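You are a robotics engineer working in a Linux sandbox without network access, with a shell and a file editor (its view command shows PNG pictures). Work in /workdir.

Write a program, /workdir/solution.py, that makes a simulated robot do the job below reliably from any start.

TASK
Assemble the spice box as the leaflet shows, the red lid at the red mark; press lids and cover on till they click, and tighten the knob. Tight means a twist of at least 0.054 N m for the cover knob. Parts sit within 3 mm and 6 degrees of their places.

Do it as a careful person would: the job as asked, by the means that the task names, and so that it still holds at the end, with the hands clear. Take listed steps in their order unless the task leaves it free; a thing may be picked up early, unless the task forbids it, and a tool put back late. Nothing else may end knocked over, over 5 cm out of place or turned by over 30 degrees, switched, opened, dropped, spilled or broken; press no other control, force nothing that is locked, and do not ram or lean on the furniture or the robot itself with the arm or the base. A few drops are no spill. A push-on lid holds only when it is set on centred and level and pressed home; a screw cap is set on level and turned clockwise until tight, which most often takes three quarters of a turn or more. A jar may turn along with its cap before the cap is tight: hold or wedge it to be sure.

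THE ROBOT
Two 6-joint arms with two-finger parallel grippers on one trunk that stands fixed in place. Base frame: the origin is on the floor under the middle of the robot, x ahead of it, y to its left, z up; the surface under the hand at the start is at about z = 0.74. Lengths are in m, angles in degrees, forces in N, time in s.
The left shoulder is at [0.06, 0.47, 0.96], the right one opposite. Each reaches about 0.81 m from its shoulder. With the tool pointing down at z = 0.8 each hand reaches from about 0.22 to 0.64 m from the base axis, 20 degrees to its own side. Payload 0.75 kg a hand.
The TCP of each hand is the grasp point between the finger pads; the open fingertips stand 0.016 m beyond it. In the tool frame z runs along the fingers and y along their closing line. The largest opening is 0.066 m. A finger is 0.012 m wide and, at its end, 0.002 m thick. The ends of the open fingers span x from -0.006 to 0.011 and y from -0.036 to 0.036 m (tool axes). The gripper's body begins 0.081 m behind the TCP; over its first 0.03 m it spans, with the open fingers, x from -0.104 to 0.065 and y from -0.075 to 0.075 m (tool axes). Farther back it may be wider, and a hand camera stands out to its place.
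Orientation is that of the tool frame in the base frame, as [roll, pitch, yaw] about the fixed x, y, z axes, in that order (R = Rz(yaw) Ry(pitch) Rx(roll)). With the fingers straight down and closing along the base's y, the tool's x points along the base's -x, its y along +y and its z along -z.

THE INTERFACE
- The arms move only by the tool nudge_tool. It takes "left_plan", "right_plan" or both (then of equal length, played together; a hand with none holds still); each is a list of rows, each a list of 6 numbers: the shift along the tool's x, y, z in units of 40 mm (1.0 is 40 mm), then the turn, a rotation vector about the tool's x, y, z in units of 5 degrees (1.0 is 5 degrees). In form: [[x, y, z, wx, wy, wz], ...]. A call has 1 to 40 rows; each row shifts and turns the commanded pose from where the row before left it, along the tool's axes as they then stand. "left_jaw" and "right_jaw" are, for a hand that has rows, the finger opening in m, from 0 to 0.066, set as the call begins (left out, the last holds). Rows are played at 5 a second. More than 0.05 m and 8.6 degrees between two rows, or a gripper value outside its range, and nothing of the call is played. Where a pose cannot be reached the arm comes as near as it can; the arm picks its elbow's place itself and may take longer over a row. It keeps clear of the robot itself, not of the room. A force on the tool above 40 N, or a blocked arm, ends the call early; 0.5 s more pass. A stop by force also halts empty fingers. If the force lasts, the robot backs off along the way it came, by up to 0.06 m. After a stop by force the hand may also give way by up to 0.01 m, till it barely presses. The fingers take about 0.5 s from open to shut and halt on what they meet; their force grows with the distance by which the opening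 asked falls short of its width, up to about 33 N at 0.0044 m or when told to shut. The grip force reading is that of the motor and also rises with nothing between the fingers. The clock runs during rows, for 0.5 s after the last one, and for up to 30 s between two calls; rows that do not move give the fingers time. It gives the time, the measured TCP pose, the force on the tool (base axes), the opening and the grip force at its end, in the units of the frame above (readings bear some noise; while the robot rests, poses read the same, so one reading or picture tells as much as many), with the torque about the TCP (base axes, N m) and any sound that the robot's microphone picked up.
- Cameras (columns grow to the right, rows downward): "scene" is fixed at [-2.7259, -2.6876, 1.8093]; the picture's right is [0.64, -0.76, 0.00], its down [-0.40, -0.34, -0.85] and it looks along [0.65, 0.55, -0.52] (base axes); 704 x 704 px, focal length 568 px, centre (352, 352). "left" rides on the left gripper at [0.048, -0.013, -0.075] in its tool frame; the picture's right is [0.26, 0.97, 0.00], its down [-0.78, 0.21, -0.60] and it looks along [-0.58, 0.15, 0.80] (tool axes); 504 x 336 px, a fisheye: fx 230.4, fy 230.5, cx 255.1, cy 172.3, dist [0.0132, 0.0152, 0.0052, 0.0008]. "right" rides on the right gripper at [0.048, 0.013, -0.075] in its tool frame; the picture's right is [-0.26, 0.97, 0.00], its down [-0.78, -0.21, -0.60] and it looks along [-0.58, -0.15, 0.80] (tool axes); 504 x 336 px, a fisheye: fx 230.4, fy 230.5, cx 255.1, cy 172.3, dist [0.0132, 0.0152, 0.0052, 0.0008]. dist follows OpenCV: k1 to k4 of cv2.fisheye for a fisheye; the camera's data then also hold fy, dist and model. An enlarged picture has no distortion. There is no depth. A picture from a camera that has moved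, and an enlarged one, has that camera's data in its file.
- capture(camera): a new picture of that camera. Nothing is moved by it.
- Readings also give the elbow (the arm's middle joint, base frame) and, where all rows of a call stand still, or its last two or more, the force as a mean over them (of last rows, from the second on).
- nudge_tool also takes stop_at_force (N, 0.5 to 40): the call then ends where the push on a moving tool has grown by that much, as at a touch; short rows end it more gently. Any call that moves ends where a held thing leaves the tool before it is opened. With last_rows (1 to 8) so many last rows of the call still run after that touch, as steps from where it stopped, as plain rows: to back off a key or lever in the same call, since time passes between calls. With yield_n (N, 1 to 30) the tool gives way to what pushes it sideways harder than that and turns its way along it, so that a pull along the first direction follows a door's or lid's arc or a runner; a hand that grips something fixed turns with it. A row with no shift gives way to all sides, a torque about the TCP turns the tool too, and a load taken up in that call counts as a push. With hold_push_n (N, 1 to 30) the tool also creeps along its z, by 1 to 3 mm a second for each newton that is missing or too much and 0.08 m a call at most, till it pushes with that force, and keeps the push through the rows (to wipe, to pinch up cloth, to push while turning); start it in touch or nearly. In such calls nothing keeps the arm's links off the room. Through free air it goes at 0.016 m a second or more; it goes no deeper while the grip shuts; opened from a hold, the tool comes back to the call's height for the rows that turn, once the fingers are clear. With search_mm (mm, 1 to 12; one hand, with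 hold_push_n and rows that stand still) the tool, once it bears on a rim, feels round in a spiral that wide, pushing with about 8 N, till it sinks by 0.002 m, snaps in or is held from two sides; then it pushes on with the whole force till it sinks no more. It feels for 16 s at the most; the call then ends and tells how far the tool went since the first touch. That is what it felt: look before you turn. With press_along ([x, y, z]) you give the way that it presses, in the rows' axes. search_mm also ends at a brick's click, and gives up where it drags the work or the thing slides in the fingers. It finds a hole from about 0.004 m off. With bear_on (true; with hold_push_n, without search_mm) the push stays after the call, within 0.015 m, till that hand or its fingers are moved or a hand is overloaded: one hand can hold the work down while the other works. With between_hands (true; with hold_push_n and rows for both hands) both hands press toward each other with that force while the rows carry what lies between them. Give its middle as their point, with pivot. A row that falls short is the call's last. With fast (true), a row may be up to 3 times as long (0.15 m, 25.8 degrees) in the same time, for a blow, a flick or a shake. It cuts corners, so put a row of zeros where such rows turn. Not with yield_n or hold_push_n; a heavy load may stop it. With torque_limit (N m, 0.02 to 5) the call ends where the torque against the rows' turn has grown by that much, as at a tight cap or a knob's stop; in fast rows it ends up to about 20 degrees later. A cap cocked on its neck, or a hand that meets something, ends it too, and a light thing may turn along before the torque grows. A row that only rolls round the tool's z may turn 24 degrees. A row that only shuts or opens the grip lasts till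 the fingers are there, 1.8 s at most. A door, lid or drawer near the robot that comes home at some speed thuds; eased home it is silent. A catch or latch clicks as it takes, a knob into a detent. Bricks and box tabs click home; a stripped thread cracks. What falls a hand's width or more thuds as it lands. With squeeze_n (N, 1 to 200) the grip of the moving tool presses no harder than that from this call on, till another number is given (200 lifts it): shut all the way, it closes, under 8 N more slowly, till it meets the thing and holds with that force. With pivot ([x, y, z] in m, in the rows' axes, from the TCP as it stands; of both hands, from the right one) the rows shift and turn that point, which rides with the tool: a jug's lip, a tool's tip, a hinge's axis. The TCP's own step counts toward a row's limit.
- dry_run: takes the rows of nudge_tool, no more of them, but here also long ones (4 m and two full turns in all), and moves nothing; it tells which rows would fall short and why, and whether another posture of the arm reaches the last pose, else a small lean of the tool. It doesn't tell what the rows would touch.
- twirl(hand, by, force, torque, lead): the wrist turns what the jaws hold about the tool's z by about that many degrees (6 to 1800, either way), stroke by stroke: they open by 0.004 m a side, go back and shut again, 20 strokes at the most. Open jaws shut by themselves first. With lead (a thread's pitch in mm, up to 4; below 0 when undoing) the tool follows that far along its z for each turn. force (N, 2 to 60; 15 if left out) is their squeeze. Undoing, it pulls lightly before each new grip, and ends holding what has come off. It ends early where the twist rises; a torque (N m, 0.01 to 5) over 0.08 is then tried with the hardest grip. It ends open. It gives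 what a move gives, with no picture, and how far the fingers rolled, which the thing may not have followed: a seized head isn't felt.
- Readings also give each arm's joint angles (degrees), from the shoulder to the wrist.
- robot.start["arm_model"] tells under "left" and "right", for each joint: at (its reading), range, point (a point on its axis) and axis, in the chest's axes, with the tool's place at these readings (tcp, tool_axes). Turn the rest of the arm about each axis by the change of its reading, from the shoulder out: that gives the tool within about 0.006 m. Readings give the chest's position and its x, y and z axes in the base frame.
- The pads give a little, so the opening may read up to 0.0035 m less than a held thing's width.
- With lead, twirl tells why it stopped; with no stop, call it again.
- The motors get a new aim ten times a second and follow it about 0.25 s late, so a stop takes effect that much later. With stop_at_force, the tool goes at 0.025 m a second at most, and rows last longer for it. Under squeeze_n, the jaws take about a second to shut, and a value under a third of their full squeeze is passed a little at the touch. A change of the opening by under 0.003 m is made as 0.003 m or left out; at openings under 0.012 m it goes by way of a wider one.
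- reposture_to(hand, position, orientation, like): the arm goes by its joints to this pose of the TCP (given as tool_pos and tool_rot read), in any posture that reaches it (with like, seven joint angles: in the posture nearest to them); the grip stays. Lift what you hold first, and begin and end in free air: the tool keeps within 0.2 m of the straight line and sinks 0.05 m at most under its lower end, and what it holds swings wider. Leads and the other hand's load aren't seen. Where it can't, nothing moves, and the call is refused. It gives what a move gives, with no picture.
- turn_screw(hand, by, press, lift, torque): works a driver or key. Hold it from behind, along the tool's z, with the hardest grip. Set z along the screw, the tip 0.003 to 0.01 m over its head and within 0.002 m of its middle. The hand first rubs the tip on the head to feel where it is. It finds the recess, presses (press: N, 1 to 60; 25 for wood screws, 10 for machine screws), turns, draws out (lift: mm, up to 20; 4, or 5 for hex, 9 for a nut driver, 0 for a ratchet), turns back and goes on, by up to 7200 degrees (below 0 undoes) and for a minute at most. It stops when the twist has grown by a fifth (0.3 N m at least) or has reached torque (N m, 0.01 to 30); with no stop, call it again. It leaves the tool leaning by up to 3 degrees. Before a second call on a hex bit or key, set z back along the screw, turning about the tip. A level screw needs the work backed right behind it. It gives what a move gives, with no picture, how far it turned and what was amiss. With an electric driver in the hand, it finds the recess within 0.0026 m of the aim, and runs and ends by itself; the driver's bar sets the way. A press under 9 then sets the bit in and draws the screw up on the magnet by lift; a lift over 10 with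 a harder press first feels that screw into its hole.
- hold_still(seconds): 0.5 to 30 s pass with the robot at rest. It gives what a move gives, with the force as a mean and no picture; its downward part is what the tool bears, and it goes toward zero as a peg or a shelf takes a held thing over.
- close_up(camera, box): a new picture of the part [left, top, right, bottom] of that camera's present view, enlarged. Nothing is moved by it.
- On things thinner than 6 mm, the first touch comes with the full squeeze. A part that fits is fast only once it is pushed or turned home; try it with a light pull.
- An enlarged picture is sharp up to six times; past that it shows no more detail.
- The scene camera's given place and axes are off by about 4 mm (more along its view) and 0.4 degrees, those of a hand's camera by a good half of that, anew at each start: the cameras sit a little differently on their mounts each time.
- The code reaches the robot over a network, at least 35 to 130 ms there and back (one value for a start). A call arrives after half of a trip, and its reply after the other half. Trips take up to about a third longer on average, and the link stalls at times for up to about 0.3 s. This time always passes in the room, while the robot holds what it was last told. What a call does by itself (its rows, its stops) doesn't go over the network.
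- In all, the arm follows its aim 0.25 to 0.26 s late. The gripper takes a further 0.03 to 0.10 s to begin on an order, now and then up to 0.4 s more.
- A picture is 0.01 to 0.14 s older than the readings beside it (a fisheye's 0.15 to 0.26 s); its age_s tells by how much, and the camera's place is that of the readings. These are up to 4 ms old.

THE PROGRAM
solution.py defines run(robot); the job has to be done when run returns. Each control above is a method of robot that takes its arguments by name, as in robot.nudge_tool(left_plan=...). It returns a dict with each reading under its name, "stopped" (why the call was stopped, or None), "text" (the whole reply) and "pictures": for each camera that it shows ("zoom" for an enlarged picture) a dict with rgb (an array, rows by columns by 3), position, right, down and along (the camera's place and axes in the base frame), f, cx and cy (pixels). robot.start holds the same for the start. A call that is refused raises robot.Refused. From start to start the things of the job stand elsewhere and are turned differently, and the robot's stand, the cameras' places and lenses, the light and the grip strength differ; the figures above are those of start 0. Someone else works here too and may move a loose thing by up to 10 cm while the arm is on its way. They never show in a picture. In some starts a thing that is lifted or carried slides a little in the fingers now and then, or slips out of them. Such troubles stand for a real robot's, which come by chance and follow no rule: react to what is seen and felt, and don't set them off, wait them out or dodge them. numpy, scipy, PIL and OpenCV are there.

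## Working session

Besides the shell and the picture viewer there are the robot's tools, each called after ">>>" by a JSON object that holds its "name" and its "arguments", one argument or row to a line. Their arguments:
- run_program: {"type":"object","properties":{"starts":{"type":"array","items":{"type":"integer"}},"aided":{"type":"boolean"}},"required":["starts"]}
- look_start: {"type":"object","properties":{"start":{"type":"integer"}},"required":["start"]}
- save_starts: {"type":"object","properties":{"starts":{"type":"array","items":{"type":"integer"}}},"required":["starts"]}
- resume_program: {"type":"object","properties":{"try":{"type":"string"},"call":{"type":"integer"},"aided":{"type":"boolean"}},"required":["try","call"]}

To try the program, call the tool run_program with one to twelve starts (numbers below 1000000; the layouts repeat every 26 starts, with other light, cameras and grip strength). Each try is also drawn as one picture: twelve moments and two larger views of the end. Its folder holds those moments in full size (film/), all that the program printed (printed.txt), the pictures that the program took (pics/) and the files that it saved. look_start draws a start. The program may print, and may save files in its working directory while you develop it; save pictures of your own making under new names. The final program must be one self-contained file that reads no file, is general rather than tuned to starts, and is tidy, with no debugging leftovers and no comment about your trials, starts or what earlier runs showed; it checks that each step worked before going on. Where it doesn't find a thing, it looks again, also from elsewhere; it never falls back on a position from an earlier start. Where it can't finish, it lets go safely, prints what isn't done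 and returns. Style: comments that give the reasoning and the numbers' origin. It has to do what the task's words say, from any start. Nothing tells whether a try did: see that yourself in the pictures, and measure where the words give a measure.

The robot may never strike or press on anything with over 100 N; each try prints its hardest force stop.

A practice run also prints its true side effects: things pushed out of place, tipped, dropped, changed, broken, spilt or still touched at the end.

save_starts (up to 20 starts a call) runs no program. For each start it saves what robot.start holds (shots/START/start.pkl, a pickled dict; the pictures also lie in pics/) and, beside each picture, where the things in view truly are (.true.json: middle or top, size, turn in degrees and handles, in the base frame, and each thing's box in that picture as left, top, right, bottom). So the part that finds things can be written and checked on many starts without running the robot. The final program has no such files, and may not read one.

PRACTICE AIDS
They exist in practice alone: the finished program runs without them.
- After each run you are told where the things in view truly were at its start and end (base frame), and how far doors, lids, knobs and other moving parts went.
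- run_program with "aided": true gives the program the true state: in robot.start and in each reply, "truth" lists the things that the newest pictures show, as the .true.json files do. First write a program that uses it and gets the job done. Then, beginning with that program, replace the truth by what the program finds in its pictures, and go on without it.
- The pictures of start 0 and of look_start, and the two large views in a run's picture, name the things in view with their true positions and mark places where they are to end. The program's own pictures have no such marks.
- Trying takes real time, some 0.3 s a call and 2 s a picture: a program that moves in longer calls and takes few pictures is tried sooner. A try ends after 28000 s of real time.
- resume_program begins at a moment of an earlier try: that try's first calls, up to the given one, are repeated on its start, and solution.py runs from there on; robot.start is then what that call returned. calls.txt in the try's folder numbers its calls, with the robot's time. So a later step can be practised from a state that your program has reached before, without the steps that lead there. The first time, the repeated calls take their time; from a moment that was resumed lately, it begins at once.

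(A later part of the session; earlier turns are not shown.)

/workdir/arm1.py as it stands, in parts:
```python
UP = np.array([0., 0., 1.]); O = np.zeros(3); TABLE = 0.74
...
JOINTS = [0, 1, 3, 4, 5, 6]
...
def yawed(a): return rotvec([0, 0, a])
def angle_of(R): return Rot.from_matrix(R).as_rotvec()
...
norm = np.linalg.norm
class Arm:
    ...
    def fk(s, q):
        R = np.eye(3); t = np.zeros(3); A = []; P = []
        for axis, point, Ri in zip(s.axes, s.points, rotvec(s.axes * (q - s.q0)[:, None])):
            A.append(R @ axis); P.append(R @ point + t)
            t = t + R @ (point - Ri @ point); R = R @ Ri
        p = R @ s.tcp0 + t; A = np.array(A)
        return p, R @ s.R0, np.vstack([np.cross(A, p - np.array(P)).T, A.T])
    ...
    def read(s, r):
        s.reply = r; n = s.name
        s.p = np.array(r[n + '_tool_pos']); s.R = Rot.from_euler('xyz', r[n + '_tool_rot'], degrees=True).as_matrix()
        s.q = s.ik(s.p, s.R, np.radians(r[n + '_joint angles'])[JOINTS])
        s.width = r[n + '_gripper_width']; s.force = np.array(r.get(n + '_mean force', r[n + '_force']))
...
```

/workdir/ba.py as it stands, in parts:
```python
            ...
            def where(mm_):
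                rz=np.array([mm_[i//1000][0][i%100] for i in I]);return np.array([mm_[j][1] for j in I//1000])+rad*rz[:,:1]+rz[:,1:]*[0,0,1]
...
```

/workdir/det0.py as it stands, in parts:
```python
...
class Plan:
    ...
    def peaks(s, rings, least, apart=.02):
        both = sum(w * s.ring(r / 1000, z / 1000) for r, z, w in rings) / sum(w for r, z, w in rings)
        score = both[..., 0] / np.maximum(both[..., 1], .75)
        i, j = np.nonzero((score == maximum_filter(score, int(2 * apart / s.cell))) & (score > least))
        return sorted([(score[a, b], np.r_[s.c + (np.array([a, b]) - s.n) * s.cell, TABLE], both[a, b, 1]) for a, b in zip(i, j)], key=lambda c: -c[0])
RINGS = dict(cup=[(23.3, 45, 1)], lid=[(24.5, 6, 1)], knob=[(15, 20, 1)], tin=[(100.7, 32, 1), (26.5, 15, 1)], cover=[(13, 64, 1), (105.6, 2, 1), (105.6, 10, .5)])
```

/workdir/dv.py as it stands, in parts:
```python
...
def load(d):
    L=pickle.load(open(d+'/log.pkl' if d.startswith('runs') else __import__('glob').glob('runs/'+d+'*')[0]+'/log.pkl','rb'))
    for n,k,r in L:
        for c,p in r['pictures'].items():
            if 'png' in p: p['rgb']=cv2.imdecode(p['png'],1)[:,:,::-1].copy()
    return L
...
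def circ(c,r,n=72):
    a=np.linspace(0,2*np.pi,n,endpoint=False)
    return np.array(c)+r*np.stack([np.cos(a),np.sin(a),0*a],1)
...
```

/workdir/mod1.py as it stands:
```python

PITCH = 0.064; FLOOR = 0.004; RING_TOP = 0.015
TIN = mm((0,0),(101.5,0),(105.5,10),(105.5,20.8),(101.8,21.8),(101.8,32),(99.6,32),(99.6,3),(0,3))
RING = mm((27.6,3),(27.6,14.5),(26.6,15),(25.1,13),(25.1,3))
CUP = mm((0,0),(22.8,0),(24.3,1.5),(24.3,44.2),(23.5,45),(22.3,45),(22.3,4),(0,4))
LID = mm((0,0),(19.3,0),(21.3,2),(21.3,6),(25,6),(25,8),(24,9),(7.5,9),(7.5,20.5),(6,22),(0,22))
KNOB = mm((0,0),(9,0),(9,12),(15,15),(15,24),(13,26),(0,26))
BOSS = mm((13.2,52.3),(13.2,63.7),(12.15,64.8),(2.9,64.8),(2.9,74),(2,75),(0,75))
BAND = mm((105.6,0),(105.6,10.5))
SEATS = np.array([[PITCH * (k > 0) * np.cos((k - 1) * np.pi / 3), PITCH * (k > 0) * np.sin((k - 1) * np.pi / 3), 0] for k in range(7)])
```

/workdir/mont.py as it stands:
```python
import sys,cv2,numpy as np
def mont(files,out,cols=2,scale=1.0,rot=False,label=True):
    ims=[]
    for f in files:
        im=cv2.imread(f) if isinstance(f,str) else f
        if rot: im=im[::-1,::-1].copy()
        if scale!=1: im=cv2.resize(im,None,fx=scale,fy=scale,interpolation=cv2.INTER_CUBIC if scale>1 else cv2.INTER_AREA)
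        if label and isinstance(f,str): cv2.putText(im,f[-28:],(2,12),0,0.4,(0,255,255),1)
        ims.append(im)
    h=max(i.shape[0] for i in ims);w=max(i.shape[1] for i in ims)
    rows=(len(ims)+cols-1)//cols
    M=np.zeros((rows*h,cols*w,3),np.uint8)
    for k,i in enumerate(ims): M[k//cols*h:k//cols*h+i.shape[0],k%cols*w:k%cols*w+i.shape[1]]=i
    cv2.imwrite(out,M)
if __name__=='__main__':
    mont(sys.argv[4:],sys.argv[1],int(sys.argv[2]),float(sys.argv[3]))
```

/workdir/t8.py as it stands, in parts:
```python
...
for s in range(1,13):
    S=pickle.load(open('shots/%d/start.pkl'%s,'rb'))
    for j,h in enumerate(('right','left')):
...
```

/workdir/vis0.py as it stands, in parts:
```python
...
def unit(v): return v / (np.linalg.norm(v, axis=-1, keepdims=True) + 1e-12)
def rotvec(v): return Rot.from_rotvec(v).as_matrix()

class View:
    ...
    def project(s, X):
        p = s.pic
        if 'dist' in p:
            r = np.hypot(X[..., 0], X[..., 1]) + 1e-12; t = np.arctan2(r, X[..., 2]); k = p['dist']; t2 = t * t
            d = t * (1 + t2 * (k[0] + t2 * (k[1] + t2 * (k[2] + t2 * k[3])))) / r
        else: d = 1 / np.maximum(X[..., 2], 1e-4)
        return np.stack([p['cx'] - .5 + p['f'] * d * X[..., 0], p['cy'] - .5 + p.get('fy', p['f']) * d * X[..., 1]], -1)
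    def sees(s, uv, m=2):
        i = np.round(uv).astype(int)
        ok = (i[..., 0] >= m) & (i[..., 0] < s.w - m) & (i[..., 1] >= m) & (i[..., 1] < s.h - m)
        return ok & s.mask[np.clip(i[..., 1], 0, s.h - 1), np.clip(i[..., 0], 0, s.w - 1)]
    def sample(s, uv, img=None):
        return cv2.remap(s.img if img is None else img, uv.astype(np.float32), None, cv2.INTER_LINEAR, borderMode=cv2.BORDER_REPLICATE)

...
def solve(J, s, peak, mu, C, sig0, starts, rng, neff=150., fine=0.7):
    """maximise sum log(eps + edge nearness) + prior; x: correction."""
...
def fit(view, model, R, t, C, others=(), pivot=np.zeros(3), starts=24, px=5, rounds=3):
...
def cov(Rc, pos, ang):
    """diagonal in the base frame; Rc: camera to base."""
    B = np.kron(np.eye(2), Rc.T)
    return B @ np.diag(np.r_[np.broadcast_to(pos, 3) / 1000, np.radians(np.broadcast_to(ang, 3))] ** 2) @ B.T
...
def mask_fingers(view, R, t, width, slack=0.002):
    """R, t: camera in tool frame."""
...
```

```bash
cd /workdir && cat > t18.py <<'E'
from det0 import *
from dv import load
import sys,pickle,re
from scipy.optimize import least_squares
np.set_printoptions(suppress=True,precision=1,floatmode='fixed',sign=' ')
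def scene(L):
    T={(o['name'],tuple(o['centre'])):o for n,k,r in L for o in r.get('truth',[])};m=[]
    for (n,c),o in T.items():
        X=np.r_[c[:2],TABLE]
        if n=='spice cup': m.append((CUP,X))
        elif n.endswith('lid'): m.append((LID,X))
        elif n=='spice tin': m+=[(TIN,X)]+[(RING,X+yawed(np.radians(o['yaw']-90))@s) for s in SEATS]
        elif n=='clear cover': m+=[(BOSS,X)]
    return T,m
def views(run):
    L=load(run);sh={l.split()[0]:np.array(re.findall(r'-?[\d.]+',l)[:3],float)/1000 for l in open(run+'/out.txt') if 'mount' in l}
    for i,(n,k,r) in enumerate(L):
        if h:=n=='capture' and k['camera']:
            v=View(r['pictures'][h]);p=np.array(last[h+'_tool_pos']);R=Rot.from_euler('xyz',last[h+'_tool_rot'],degrees=True).as_matrix()
            cR,ct=R.T@v.R,R.T@(v.t-p)+sh[h];mask_fingers(v,cR,ct,.066);yield i,h,v,p,R,cR,ct,np.array(last[h+'_joint angles'])[JOINTS]
        if 'left_tool_pos' in r: last=r
if __name__=='__main__':
  D=[]
  for run in ('runs/024_start3','runs/024_start6'):
    T,m=scene(load(run))
    for i,h,v,p,R,cR,ct,q in views(run):
        Rc,tc=R@cR,p+R@ct;P=Plan(v,Rc,tc);A=[];B=[]
        for k,nm,z in (('lid','lid',.006),('cup','spice cup',.045)):
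            pk=P.peaks(RINGS[k],.4)
            for n,c in T:
                if n.endswith(nm):
                    mm_=[x for x in pk if norm(x[1][:2]-c[:2])<.04]
                    if mm_: A.append(unit(mm_[0][1]+z*UP-tc));B.append(np.r_[c[:2],TABLE+z])
        if len(A)<3: print('-');continue
        A,B=np.array(A),np.array(B);r=least_squares(lambda x:(A@rotvec(x).T-unit(B-p-rotvec(x)@(tc-p))).ravel(),O,loss='cauchy',f_scale=.005)
        E=rotvec(r.x);Rc,tc=E@Rc,p+E@(tc-p)
        Rf,tf,hit,C=fit(v,m,Rc.T,-Rc.T@tc,cov(Rc,3,.7),(),tc,24,px=4)
        Rc,tc=Rf.T,-Rf.T@tf;Rt=Rc@cR.T;pt=tc-Rt@ct
        print(run[-1],h[0],p*100,'q456',q[3:].round(),'%.2f'%hit,'Etool',np.degrees(angle_of(R.T@Rt)),'dp',(pt-p)*1000);D.append((run,h,q,p,R,pt,Rt,hit))
  pickle.dump(D,open('E.pkl','wb'))
E
python3 t18.py
```

```text
-
-
-
3 r [ 55.1 -14.7 100.5] q456 [  0.0  64.0   0.0] 0.60 Etool [-2.6 -2.2  5.0] dp [-0.6  0.5  5.9]
3 r [ 55.0 -10.1  90.2] q456 [-0.0 33.0 -0.0] 0.60 Etool [-1.3 -2.6  6.1] dp [-0.3 -2.5  6.5]
3 r [ 41.9 -15.1 101.7] q456 [  0.0  93.0   0.0] 0.56 Etool [-3.4 -2.4  3.4] dp [-2.9  3.8  1.5]
3 r [42.1 -1.9 90.0] q456 [-0.0 71.0 -0.0] 0.55 Etool [-3.1 -2.5  4.7] dp [-4.2  2.2  4.2]
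3 r [41.9 -2.1 90.0] q456 [  7.0  75.0 -43.0] 0.56 Etool [-0.5 -4.2  4.4] dp [-3.2  2.6  4.7]
3 r [42.1 -2.0 90.0] q456 [-7.0 76.0 43.0] 0.56 Etool [-4.3  0.2  4.5] dp [-5.0  2.4  2.4]
-
-
3 r [40.2 -6.0 90.0] q456 [ 0.0 80.0 -0.0] 0.55 Etool [-3.4 -2.5  4.2] dp [-3.9  3.9  2.8]
3 r [ 41.9   5.0  90.2] q456 [-0.0 46.0 -0.0] 0.54 Etool [-1.9 -2.8  5.7] dp [-2.3  0.6  7.2]
3 r [ 27.9 -12.0 102.1] q456 [  0.0  86.0   0.0] 0.52 Etool [-3.8 -2.7  3.6] dp [-3.9  2.5  3.0]
-
-
3 r [ 35.7 -25.0  87.6] q456 [ 1.0 76.0 -1.0] 0.59 Etool [-3.4 -2.4  4.1] dp [-2.9  4.9 -0.3]
3 l [  29.8   36.5  102.0] q456 [-0.0 82.0 -1.0] 0.54 Etool [-1.0 -0.4  3.1] dp [ 0.7  2.4  2.3]
3 l [  45.1   32.4  101.8] q456 [  0.0  73.0   1.0] 0.51 Etool [-0.8 -0.5  3.3] dp [ 0.4  2.1  1.2]
3 l [ 50.1  30.1  89.8] q456 [-0.0 71.0  0.0] 0.50 Etool [-1.0 -0.4  3.4] dp [ 0.5  0.6  1.3]
3 l [  54.8   14.9  100.4] q456 [ 0.0 63.0 -0.0] 0.54 Etool [-0.7 -0.1  3.3] dp [ 1.3 -1.2  2.3]
3 l [ 55.2  10.1  90.2] q456 [-0.0 34.0  0.0] 0.54 Etool [-0.4 -0.6  3.9] dp [-1.8 -0.6  0.8]
3 l [  42.0   15.0  101.5] q456 [ 0.0 92.0 -0.0] 0.51 Etool [-1.2 -0.7  3.0] dp [ 0.9  0.0  0.6]
3 l [ 42.0   1.7  90.4] q456 [-0.0 72.0  0.0] 0.49 Etool [-1.0  0.1  3.4] dp [-1.0 -0.2  1.2]
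3 l [ 42.0   2.1  89.9] q456 [-7.0 76.0 43.0] 0.50 Etool [-0.9 -1.3  3.5] dp [ 0.1 -1.8  0.2]
3 l [ 42.0   1.9  90.1] q456 [  7.0  76.0 -43.0] 0.48 Etool [-1.0  0.6  2.8] dp [ 0.0  0.8 -0.4]
3 l [ 40.3   5.7  90.4] q456 [   0.0   79.0  140.0] 0.48 Etool [ 1.1 -0.9  3.3] dp [ 1.7 -0.5  0.4]
-
3 l [ 40.1   6.1  90.0] q456 [-0.0 80.0 -0.0] 0.49 Etool [-1.1 -0.3  3.4] dp [ 0.1 -0.8  1.3]
3 l [41.9 -4.9 90.1] q456 [  0.0  46.0   0.0] 0.53 Etool [-1.0 -0.6  4.0] dp [-3.5 -0.4  0.3]
3 l [  28.3   12.1  102.0] q456 [-0.0 85.0 -0.0] 0.51 Etool [-1.2 -0.6  3.1] dp [-0.7 -0.5  0.1]
3 l [ 25.9  20.0  87.7] q456 [ 0.0 54.0 -0.0] 0.49 Etool [-1.3 -0.3  3.5] dp [-0.4 -0.9  1.9]
3 l [ 35.9  24.8  88.4] q456 [ 0.0 17.0 -0.0] 0.46 Etool [-0.2 -0.4  4.1] dp [-1.1  0.1  2.4]
3 l [ 36.0  25.2  87.6] q456 [-0.0 76.0  1.0] 0.50 Etool [-1.2 -0.7  3.2] dp [ 0.4  1.1 -0.4]
6 r [ 29.8 -36.2 101.8] q456 [ 0.0 81.0 -0.0] 0.56 Etool [ 3.8  0.8 -6.0] dp [ 0.4 -1.7 -0.3]
-
-
-
6 r [ 55.1 -10.2  90.3] q456 [  0.0  34.0   0.0] 0.58 Etool [ 0.6  1.5 -7.8] dp [ 1.0  3.3 -2.3]
6 r [ 41.9 -15.0 101.6] q456 [-0.0 93.0  0.0] 0.56 Etool [ 3.4  1.0 -5.5] dp [ 1.9 -1.0 -1.8]
6 r [42.0 -1.9 90.0] q456 [ 0.0 71.0 -0.0] 0.52 Etool [ 2.6  1.1 -6.7] dp [ 0.8 -1.2 -0.3]
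6 r [42.1 -2.1 90.0] q456 [  7.0  77.0 -43.0] 0.52 Etool [ 1.0  2.7 -6.3] dp [ 1.5 -1.5 -0.7]
6 r [42.0 -2.0 90.0] q456 [-7.0 76.0 43.0] 0.51 Etool [ 3.0 -1.6 -6.7] dp [ 1.4 -0.1  0.2]
6 r [40.2 -5.9 90.5] q456 [  -0.0   80.0 -140.0] 0.47 Etool [-3.0  1.2 -5.9] dp [ 1.1 -2.2  0.8]
-
6 r [39.9 -5.9 89.7] q456 [ 0.0 80.0 -0.0] 0.51 Etool [ 3.2  1.0 -6.1] dp [ 1.7 -1.1 -0.4]
6 r [ 42.0   5.0  90.6] q456 [-0.0 46.0  0.0] 0.49 Etool [ 1.3  1.0 -7.5] dp [ 0.1  0.7 -0.7]
6 r [ 28.0 -12.1 101.7] q456 [ 0.0 85.0 -1.0] 0.53 Etool [ 3.4  0.9 -5.9] dp [ 3.4 -1.5 -1.4]
-
-
6 r [ 35.8 -25.4  87.7] q456 [-0.0 76.0  1.0] 0.54 Etool [ 3.5  0.9 -6.2] dp [ 3.2 -2.2  0.9]
6 l [  30.0   36.1  101.9] q456 [-0.0 81.0 -1.0] 0.57 Etool [-1.2 -2.4  0.1] dp [ 1.3 -2.5  1.9]
6 l [  45.2   32.9  101.5] q456 [  0.0  72.0   1.0] 0.60 Etool [-0.8 -2.3  0.4] dp [ 0.4 -0.8  2.1]
6 l [ 49.8  30.0  90.0] q456 [-0.0 71.0 -0.0] 0.53 Etool [-0.9 -2.4  0.4] dp [ 1.3 -2.5  1.9]
6 l [  55.0   14.8  100.4] q456 [  0.0  63.0   0.0] 0.61 Etool [-0.5 -2.3  0.4] dp [-0.8 -4.0  3.0]
6 l [ 55.1  10.0  90.2] q456 [-0.0 34.0 -1.0] 0.57 Etool [ 0.1 -2.4  0.8] dp [-2.9 -6.5  4.7]
6 l [  42.0   15.1  101.6] q456 [  0.0  93.0   0.0] 0.59 Etool [-0.6 -2.7 -0.1] dp [ 0.8 -3.7  0.8]
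6 l [ 42.1   1.7  90.3] q456 [-0.0 72.0 -0.0] 0.55 Etool [-0.9 -2.4  0.4] dp [-3.2 -6.8  1.9]
6 l [ 41.8   2.3  89.9] q456 [-7.0 76.0 43.0] 0.55 Etool [ 1.4 -2.6  0.4] dp [-3.9 -7.7  2.2]
6 l [ 42.0   2.1  89.9] q456 [  7.0  75.0 -44.0] 0.56 Etool [-2.6 -1.5  0.4] dp [-1.0 -7.3  0.1]
6 l [ 40.1   6.0  90.0] q456 [   0.0   79.0  140.0] 0.53 Etool [ 2.2  2.2 -0.1] dp [-2.9 -8.3  2.4]
6 l [ 39.9   6.1  89.8] q456 [  -0.0   79.0 -140.0] 0.51 Etool [-1.2  2.1 -0.0] dp [-0.4 -9.7  0.8]
6 l [ 40.0   6.0  90.1] q456 [ 0.0 80.0 -0.0] 0.55 Etool [-0.8 -2.4  0.2] dp [-0.9 -8.0  1.9]
6 l [42.1 -5.1 90.4] q456 [ 0.0 46.0 -0.0] 0.60 Etool [ 0.2 -2.9  0.8] dp [-3.6 -5.9  4.7]
6 l [  28.0   11.9  101.9] q456 [-0.0 86.0  0.0] 0.56 Etool [-0.7 -3.1  0.2] dp [-0.5 -6.0  1.2]
6 l [ 26.0  20.0  87.8] q456 [ 0.0 55.0 -0.0] 0.56 Etool [-0.1 -2.8  1.0] dp [ 0.4 -7.8  1.0]
6 l [ 35.9  25.1  88.4] q456 [  0.0  16.0   0.0] 0.48 Etool [ 0.9 -2.7  0.9] dp [-0.9 -6.6  3.7]
6 l [ 35.8  25.0  87.6] q456 [-0.0 76.0 -0.0] 0.57 Etool [-0.9 -2.3  0.4] dp [ 1.5 -5.8 -1.4]
```

```bash
cd /workdir && cat > t19.py <<'E'
from det0 import *
import pickle
exec(open('arm1.py').read())
np.set_printoptions(suppress=True,precision=1,floatmode='fixed',sign=' ',linewidth=150)
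D=pickle.load(open('E.pkl','rb'))
class Rb: pass
for run in ('runs/024_start3','runs/024_start6'):
  rb=Rb();rb.start=pickle.load(open('shots/%s/start.pkl'%run[-1],'rb'))
  for h in ('right','left'):
    a=Arm(rb,h);d=[x for x in D if x[0]==run and x[1]==h]
    J=np.array([a.fk(np.radians(x[2]))[2] for x in d]);e=np.array([angle_of(x[6]@x[4].T) for x in d]);dp=np.array([x[5]-x[3] for x in d])
    A=J[:,3:].reshape(-1,6);w=np.array([1,5,5,5,5,5.])
    dl=np.linalg.solve(A.T@A/.3**2+np.diag(1/w**2),A.T@np.degrees(e).ravel()/.3**2)
    print(run[-1],h,'delta',dl,'res',(np.degrees(e)-J[:,3:]@dl).std(0))
    # tilt only
    for sel in (slice(None),[0,1,2]):
        A=J[sel,3:5].reshape(-1,6);w=np.array([.5,1,1,3,3,3.])
        d2=np.linalg.solve(A.T@A/.4**2+np.diag(1/w**2),A.T@np.degrees(e[sel,:2]).ravel()/.4**2);r=np.degrees(e)-J[:,3:]@d2
        print('    tilt only',d2,'rms',np.sqrt((r**2).mean(0)))
    A=np.concatenate([J[:,:3],np.tile(np.eye(3),(len(d),1,1))],2).reshape(-1,9);w=np.r_[np.radians([1]*6),[.005]*3]
    x=np.linalg.solve(A.T@A/.001**2+np.diag(1/w**2),A.T@dp.ravel()/.001**2);print('    pos: mean',dp.mean(0)*1000,'sd',dp.std(0)*1000,'joint fit',np.degrees(x[:6]),x[6:]*1000,'res',(dp.ravel()-A@x).reshape(-1,3).std(0)*1000)
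E
python3 t19.py
```

```text
3 right delta [-0.9 -0.3 -0.3  3.4 -1.9  2.6] res [ 0.2  0.1  0.1]
    tilt only [ 0.0 -0.2 -0.2  3.5 -2.1  2.4] rms [ 0.2  0.1  1.1]
    tilt only [ 0.0 -0.2 -0.2  3.4 -2.0  2.4] rms [ 0.3  0.1  1.1]
    pos: mean [-2.9  2.1  3.8] sd [ 1.4  2.0  2.2] joint fit [-0.4 -0.2 -0.2  2.3 -1.7 -0.0] [-4.7 -4.7  0.4] res [ 0.8  0.8  0.6]
3 left delta [ 0.3  1.2  1.2 -1.2 -2.7 -2.7] res [ 0.2  0.2  0.1]
    tilt only [ 0.0 -0.0 -0.0 -1.2 -0.3 -2.6] rms [ 0.2  0.2  0.4]
    tilt only [ 0.0 -0.0 -0.0 -1.1 -0.4 -0.9] rms [ 0.5  0.4  2.0]
    pos: mean [-0.1  0.0  1.0] sd [ 1.2  1.1  0.9] joint fit [ 0.3  0.3 -0.0 -0.9 -0.8 -0.0] [-2.4  1.4  2.9] res [ 0.9  0.6  0.7]
6 right delta [ 1.9  0.3  0.3 -3.3  0.4 -3.7] res [ 0.2  0.3  0.1]
    tilt only [ 0.0  0.1  0.1 -3.3  0.9 -3.3] rms [ 0.2  0.2  2.3]
    tilt only [ 0.0  0.1  0.1 -3.6  0.9 -2.6] rms [ 0.3  0.2  2.8]
    pos: mean [ 1.5 -0.8 -0.5] sd [ 1.0  1.5  0.9] joint fit [ 0.5 -0.1  0.0 -1.3  0.9 -0.0] [ 3.8  1.3 -1.2] res [ 0.7  0.7  0.7]
6 left delta [ 0.9 -0.1 -0.1 -0.8 -2.4  0.8] res [ 0.3  0.2  0.2]
    tilt only [ 0.0 -0.3 -0.3 -0.7 -2.1  0.7] rms [ 0.3  0.2  0.9]
    tilt only [ 0.0 -0.2 -0.2 -1.0 -1.9  0.5] rms [ 0.5  0.2  0.7]
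    pos: mean [-0.9 -5.9  1.9] sd [ 1.7  2.3  1.5] joint fit [ 0.4  0.1 -0.7 -1.2 -1.4  0.0] [-6.9 -1.0 -1.7] res [ 0.9  1.2  0.7]
```

```bash
cd /workdir && cat > t20.py <<'E'
from t18 import *
import json,glob
from mont import mont
def top(v,Rc,tc):
    G=np.stack([*np.meshgrid(np.arange(.95,.1,-.002),np.arange(.62,-.52,-.002),indexing='ij')],-1);G=np.dstack([G,np.full(G.shape[:2],TABLE)])
    X=(G-tc)@Rc;uv=v.project(X);return v.sample(uv,v.rgb),v.sees(uv)*unit(X)[...,2].clip(0)*(tc[2]-TABLE)/norm(X,axis=-1)
ims=[]
for s in (0,1,2,3,4,6,7,8,9,10,11,12):
    st=pickle.load(open('shots/%d/start.pkl'%s,'rb'));T={}
    for f in glob.glob('shots/%d/pics/*.true.json'%s):
        for o in json.load(open(f))['things']: T[(o['name'],tuple(o['centre']))]=o
    best=0;im=0
    for s2 in (s,s+26):
      if not glob.glob('shots/%d'%s2): continue
      st=pickle.load(open('shots/%d/start.pkl'%s2,'rb'))
      for h in ('left','right'):
        v=View(st['pictures'][h]);p=np.array(st[h+'_tool_pos']);R=Rot.from_euler('xyz',st[h+'_tool_rot'],degrees=True).as_matrix()
        mask_fingers(v,R.T@v.R,R.T@(v.t-p),.066,.004);P=Plan(v,v.R,v.t);A=[];B=[]
        for k,nm,z in (('lid','lid',.006),('cup','spice cup',.045)):
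            pk=P.peaks(RINGS[k],.4)
            for n,c in T:
                if n.endswith(nm):
                    m=[q for q in pk if norm(q[1][:2]-c[:2])<.045]
                    if m: A.append(unit(m[0][1]+z*UP-v.t));B.append(unit(np.r_[c[:2],TABLE+z]-v.t))
        if len(A)<3: continue
        A,B=np.array(A),np.array(B);r=least_squares(lambda x:(A@rotvec(x).T-B).ravel(),O,loss='cauchy',f_scale=.005)
        a,w=top(v,rotvec(r.x)@v.R,v.t);im=np.where((w>best)[...,None],a,im).astype(np.uint8);best=np.maximum(best,w)
    im=im[:,:,::-1].copy()
    for x in (.2,.6,.7,.8): cv2.line(im,(0,int((.95-x)/.002)),(600,int((.95-x)/.002)),(0,255,255),1)
    for y in (-.4,0,.4): cv2.line(im,(int((.62-y)/.002),0),(int((.62-y)/.002),600),(0,255,255),1)
    cv2.putText(im,str(s),(4,30),0,1,(0,255,255),2);ims.append(im)
mont(ims,'v/a.jpg',4,.85)
E
python3 t20.py
```

```text
(no output)
```

View /workdir/v/a.jpg

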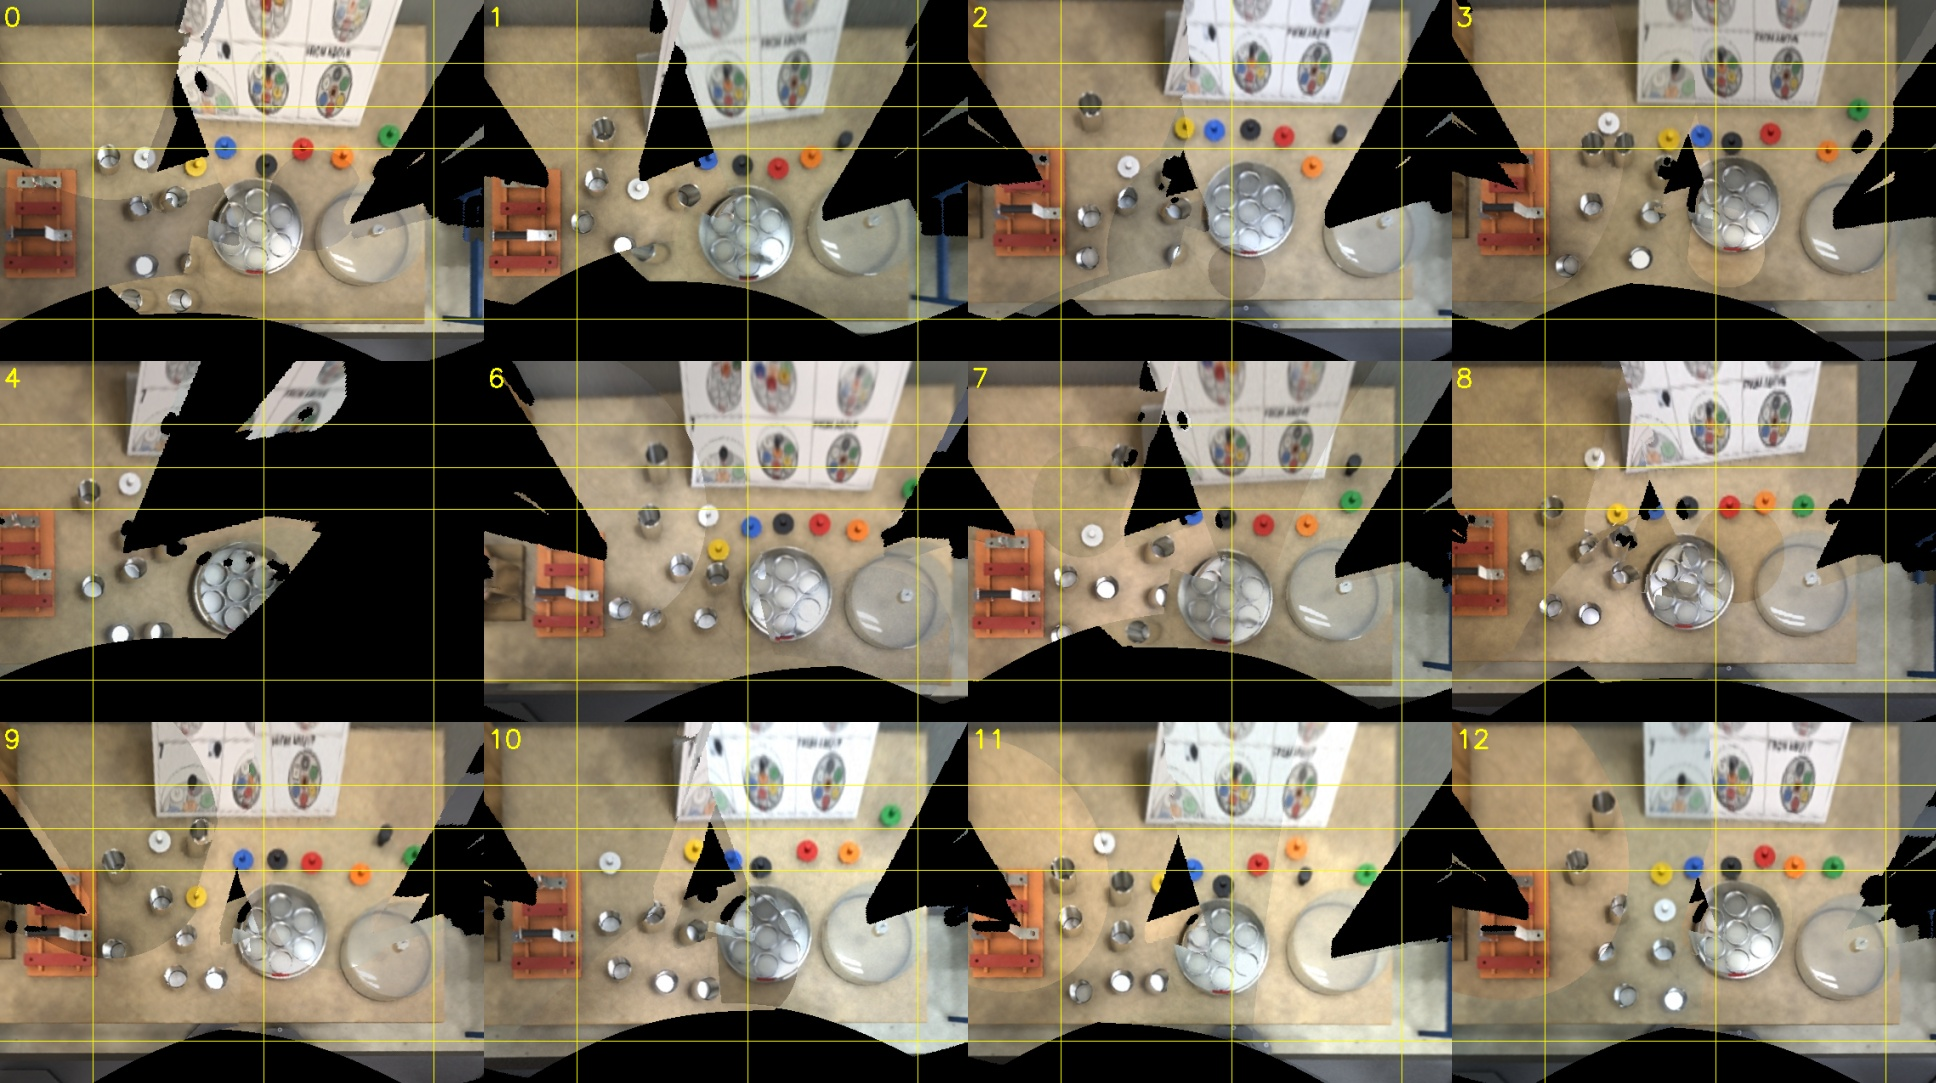

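```bash
cd /workdir && cat > t21.py <<'E'
from t18 import *
D=pickle.load(open('E.pkl','rb'))
def ray(v,uv):
    p=v.pic;d=(uv-[p['cx']-.5,p['cy']-.5])/[p['f'],p['fy']];r=norm(d,axis=1);t=r.copy();k=p['dist']
    for _ in range(8): t=r/(1+t*t*(k[0]+t*t*(k[1]+t*t*(k[2]+t*t*k[3]))))
    return np.c_[d/r[:,None]*np.sin(t)[:,None],np.cos(t)]
for run in ('runs/024_start3','runs/024_start6'):
    V=[]
    for i,h,v,p,R,cR,ct,q in views(run):
        m=[x for x in D if x[0]==run and x[1]==h and norm(x[3]-p)<1e-6]
        if m: x=m[0];V.append((v,x[6]@cR,x[5]+x[6]@ct,cv2.SIFT_create().detectAndCompute(cv2.resize(v.rgb,None,fx=2,fy=2),None)))
    P=[]
    for i in range(len(V)):
        for j in range(i):
            (v1,R1,t1,(k1,d1)),(v2,R2,t2,(k2,d2))=V[i],V[j]
            if norm(t1-t2)<.08: continue
            M=[a for a,b in cv2.BFMatcher().knnMatch(d1,d2,k=2) if a.distance<.65*b.distance]
            if not M: continue
            a=ray(v1,np.array([k1[m.queryIdx].pt for m in M])/2-.25)@R1.T;b=ray(v2,np.array([k2[m.trainIdx].pt for m in M])/2-.25)@R2.T
            for u,w in zip(a,b):
                s,res=np.linalg.lstsq(np.c_[u,-w],t2-t1,rcond=None)[:2]
                if len(res) and res[0]<.001**2 and s.min()>.12 and u@w<.97: P.append(t1+s[0]*u)
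    P=np.array(P);Q=P[(P[:,0]>.62)&(P[:,0]<.9)&(abs(P[:,1])<.28)&(P[:,2]>.77)]
    r=least_squares(lambda x:x[0]+x[1]*Q[:,1]+x[2]*(Q[:,2]-.74)-Q[:,0],[.7,0,.3],loss='cauchy',f_scale=.003);ok=abs(r.fun)<.005
    print(run,r.x.round(3).tolist(),ok.sum(),len(Q),Q[ok].min(0).round(3).tolist(),Q[ok].max(0).round(3).tolist())
    Q=P[(P[:,1]>.33)&(P[:,1]<.6)&(P[:,0]<.7)];print(' clamp z',np.percentile(Q[:,2],[50,90,100]).round(3).tolist())
E
python3 t21.py
```

```text
runs/024_start3 [0.697, 0.024, 0.581] 2327 2479 [0.709, -0.211, 0.77] [0.856, 0.177, 1.003]
 clamp z [0.757, 0.758, 0.763]
runs/024_start6 [0.649, 0.036, 0.579] 2117 2247 [0.658, -0.264, 0.77] [0.806, 0.123, 1.002]
 clamp z [0.753, 0.756, 0.758]
```

```bash
cd /workdir && cat > t22.py <<'E'
from t18 import *
import json,glob
KIND={'spice cup':'cup','spice tin':'tin','clear cover':'cover','cover knob':'knob'}
def cases():
    D=pickle.load(open('E.pkl','rb'))
    for run in ('runs/024_start3','runs/024_start6'):
        T,m=scene(load(run))
        for i,h,v,p,R,cR,ct,q in views(run):
            m=[x for x in D if x[0]==run and x[1]==h and norm(x[3]-p)<1e-6]
            if m: x=m[0];yield run[-1]+h[0]+str(i),v,x[6]@cR,x[5]+x[6]@ct,T
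    for d in sorted(glob.glob('shots/*')):
      st=pickle.load(open(d+'/start.pkl','rb'));T={}
      for f in glob.glob('shots/%d/pics/*.true.json'%(int(d[6:])%26))+glob.glob(d+'/pics/*.true.json'):
        for o in json.load(open(f))['things']: T[(o['name'],tuple(o['centre']))]=o
      for h in ('left','right'):
        v=View(st['pictures'][h]);p=np.array(st[h+'_tool_pos']);R=Rot.from_euler('xyz',st[h+'_tool_rot'],degrees=True).as_matrix()
        mask_fingers(v,R.T@v.R,R.T@(v.t-p),.066,.004);P=Plan(v,v.R,v.t);A=[];B=[]
        for k,nm,z in (('lid','lid',.006),('cup','spice cup',.045)):
            pk=P.peaks(RINGS[k],.4)
            for n,c in T:
                if n.endswith(nm):
                    m=[q for q in pk if norm(q[1][:2]-c[:2])<.045]
                    if m: A.append(unit(m[0][1]+z*UP-v.t));B.append(np.r_[c[:2],TABLE+z])
        if len(A)<5: continue
        A,B=np.array(A),np.array(B);r=least_squares(lambda x:(A@rotvec(x).T-unit(B-p-rotvec(x)@(v.t-p))).ravel(),O,loss='cauchy',f_scale=.005)
        yield d[6:]+h[0],v,rotvec(r.x)@v.R,p+rotvec(r.x)@(v.t-p),T
if __name__=='__main__':
  C=list(cases());pickle.dump(C,open('cases.pkl','wb'));print(len(C))
E
python3 t22.py; cat > t23.py <<'E'
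from t22 import *
C=pickle.load(open('cases.pkl','rb'))
RINGS=dict(cup=[(23.3,45,1)],lid=[(24.7,7,1)],knob=[(15,21,1)],cover=[(13,64,1),(105.6,1,1),(105.6,10,.5)])
res={k:([],[]) for k in RINGS};col={}
for tag,v,Rc,tc,T in C:
    parts=[(KIND.get(n,'lid' if 'lid' in n else None),np.r_[c[:2],TABLE],n) for n,c in T];P=Plan(v,Rc,tc)
    a=np.linspace(0,6.28,24,endpoint=False);circ=lambda X,r,z:v.project((np.c_[X[0]+r/1000*np.cos(a),X[1]+r/1000*np.sin(a),0*a+TABLE+z/1000]-tc)@Rc)
    G=np.stack(np.meshgrid(np.arange(.25,.66,.01),np.arange(-.35,.35,.01),[TABLE]),-1).reshape(-1,3);uv=v.project((G-tc)@Rc);uv=uv[v.sees(uv)];tab=np.median(v.sample(uv[None],v.rgb)[0],0)
    for k in RINGS:
        pk=[c for c in P.peaks(RINGS[k],.1) if .19<c[1][0]<.77 and abs(c[1][1])<.48 and norm(c[1][:2]-tc[:2])<1.3*P.h]
        for kk,X,n in parts:
            if kk!=k: continue
            vis=v.sees(circ(X,*RINGS[k][0][:2])).mean();ob=norm(X[:2]-tc[:2])/P.h
            if vis>.9 and ob<1.2:
                m=[c for c in pk if norm(c[1][:2]-X[:2])<.015];res[k][0].append((m[0][0] if m else 0,tag,n,round(ob,2),norm(m[0][1][:2]-X[:2]) if m else 0))
                if m and k in('lid','knob'): col.setdefault(n,[]).append(np.r_[np.median(v.sample(circ(m[0][1],*((17,9) if k=='lid' else (8,26)))[None],v.rgb)[0],0),tab])
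        for sc,Y,vis in pk:
            near=min(parts,key=lambda q:norm(q[1][:2]-Y[:2])-(.09 if q[0]=='tin' else 0))
            if not any(kk==k and norm(Y[:2]-X[:2])<.015 for kk,X,n in parts):
                res[k][1].append((sc,tag,Y[:2].round(2),near[2] if norm(near[1][:2]-Y[:2])<(.13 if near[0]=='tin' else .08) else '-'))
for k,(tp,fp) in res.items():
    s=np.array([t[0] for t in tp]);print(k,len(tp),'true pct',np.percentile(s,[0,5,25,50,90]).round(2).tolist(),'err',np.percentile([t[4] for t in tp],[50,95]).round(3).tolist(),[(round(float(t[0]),2),)+t[1:3] for t in sorted(tp,key=lambda t:t[0])[:3]])
    for lab in ('-','cup','lid','cover'):
        f=sorted([x for x in fp if x[3].endswith(lab)],key=lambda t:-t[0]);print('   false',lab,[int(sum(x[0]>t for x in f)) for t in (.2,.3,.4,.5)],[(round(float(x[0]),2),x[1],x[2].tolist()) for x in f[:2]])
for n,c in col.items():
    c=np.array(c,float);r=np.log((c[:,:3]+20)/(c[:,3:]+20));print(n,len(c),c.mean(0).round(),'ratio',np.exp(r.mean(0)).round(2).tolist(),'sd bright',r.mean(1).std().round(2),'hue',(r-r.mean(1,keepdims=True)).std(0).round(2).tolist())
E
python3 t23.py
```

```text
111
cup 264 true pct [0.0, 0.41, 0.48, 0.55, 0.7] err [0.002, 0.006] [(0.0, '31l', 'spice cup'), (0.36, '11r', 'spice cup'), (0.37, '3l45', 'spice cup')]
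   false - [698, 262, 98, 33] [(0.88, '3r34', [0.58, 0.01]), (0.84, '3l71', [0.59, -0.1])]
   false cup [351, 106, 47, 17] [(0.88, '3r16', [0.63, 0.21]), (0.78, '3l43', [0.62, 0.26])]
   false lid [612, 433, 355, 313] [(0.94, '9r', [0.58, -0.04]), (0.93, '6r6', [0.53, -0.12])]
   false cover [25, 0, 0, 0] [(0.26, '31l', [0.4, -0.21]), (0.25, '3r16', [0.4, -0.3])]
lid 224 true pct [0.7, 0.78, 0.83, 0.87, 0.91] err [0.001, 0.003] [(0.7, '8l', 'yellow cup lid'), (0.71, '37r', 'orange cup lid'), (0.73, '9r', 'orange cup lid')]
   false - [607, 166, 50, 4] [(0.58, '6r', [0.74, -0.24]), (0.56, '9l', [0.76, 0.04])]
   false cup [685, 460, 325, 187] [(0.84, '58l', [0.73, 0.22]), (0.82, '28l', [0.7, 0.34])]
   false lid [82, 11, 5, 2] [(0.64, '3l67', [0.62, 0.24]), (0.54, '11r', [0.58, -0.16])]
   false cover [42, 1, 0, 0] [(0.3, '58l', [0.36, -0.26]), (0.28, '5l', [0.38, -0.12])]
knob 6 true pct [0.67, 0.67, 0.67, 0.7, 0.72] err [0.003, 0.005] [(0.67, '37r', 'cover knob'), (0.67, '1r', 'cover knob'), (0.69, '54r', 'cover knob')]
   false - [974, 402, 161, 32] [(0.7, '9r', [0.67, -0.28]), (0.68, '33r', [0.74, -0.02])]
   false cup [899, 522, 247, 87] [(0.71, '53l', [0.35, 0.21]), (0.68, '10l', [0.48, 0.22])]
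   false lid [502, 387, 338, 202] [(0.74, '6r34', [0.54, -0.33]), (0.74, '6r6', [0.54, -0.33])]
   false cover [49, 20, 14, 7] [(0.83, '6r40', [0.39, -0.36]), (0.73, '3r16', [0.41, -0.32])]
cover 15 true pct [0.26, 0.31, 0.37, 0.41, 0.45] err [0.002, 0.007] [(0.26, '1r', 'clear cover'), (0.32, '54r', 'clear cover'), (0.37, '58r', 'clear cover')]
   false - [163, 11, 0, 0] [(0.33, '58l', [0.66, 0.06]), (0.33, '54r', [0.58, 0.01])]
   false cup [224, 22, 1, 0] [(0.42, '3l47', [0.45, 0.29]), (0.38, '11l', [0.33, 0.2])]
   false lid [232, 52, 2, 0] [(0.43, '34l', [0.58, -0.04]), (0.41, '3l43', [0.57, 0.09])]
   false cover [3, 0, 0, 0] [(0.23, '3r16', [0.4, -0.26]), (0.22, '6l', [0.41, -0.38])]
red cup lid 41 [ 193.0   57.0   51.0  164.0  148.0  121.0] ratio [1.16, 0.46, 0.51] sd bright 0.03 hue [0.03, 0.01, 0.03]
yellow cup lid 28 [ 219.0  181.0   44.0  162.0  147.0  119.0] ratio [1.32, 1.2, 0.45] sd bright 0.06 hue [0.05, 0.05, 0.1]
green cup lid 11 [  62.0  145.0   78.0  171.0  155.0  128.0] ratio [0.43, 0.94, 0.66] sd bright 0.03 hue [0.02, 0.01, 0.02]
black cup lid 40 [  54.0   54.0   57.0  163.0  147.0  120.0] ratio [0.4, 0.44, 0.55] sd bright 0.05 hue [0.02, 0.01, 0.02]
blue cup lid 32 [  56.0   96.0  184.0  161.0  145.0  117.0] ratio [0.42, 0.7, 1.49] sd bright 0.05 hue [0.03, 0.01, 0.02]
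orange cup lid 32 [ 235.0  129.0   53.0  166.0  151.0  125.0] ratio [1.37, 0.87, 0.5] sd bright 0.03 hue [0.06, 0.02, 0.07]
cover knob 6 [  71.0   72.0   75.0  172.0  158.0  130.0] ratio [0.47, 0.52, 0.63] sd bright 0.02 hue [0.02, 0.01, 0.02]
white cup lid 40 [ 219.0  220.0  220.0  157.0  143.0  116.0] ratio [1.35, 1.47, 1.76] sd bright 0.05 hue [0.01, 0.0, 0.01]
```

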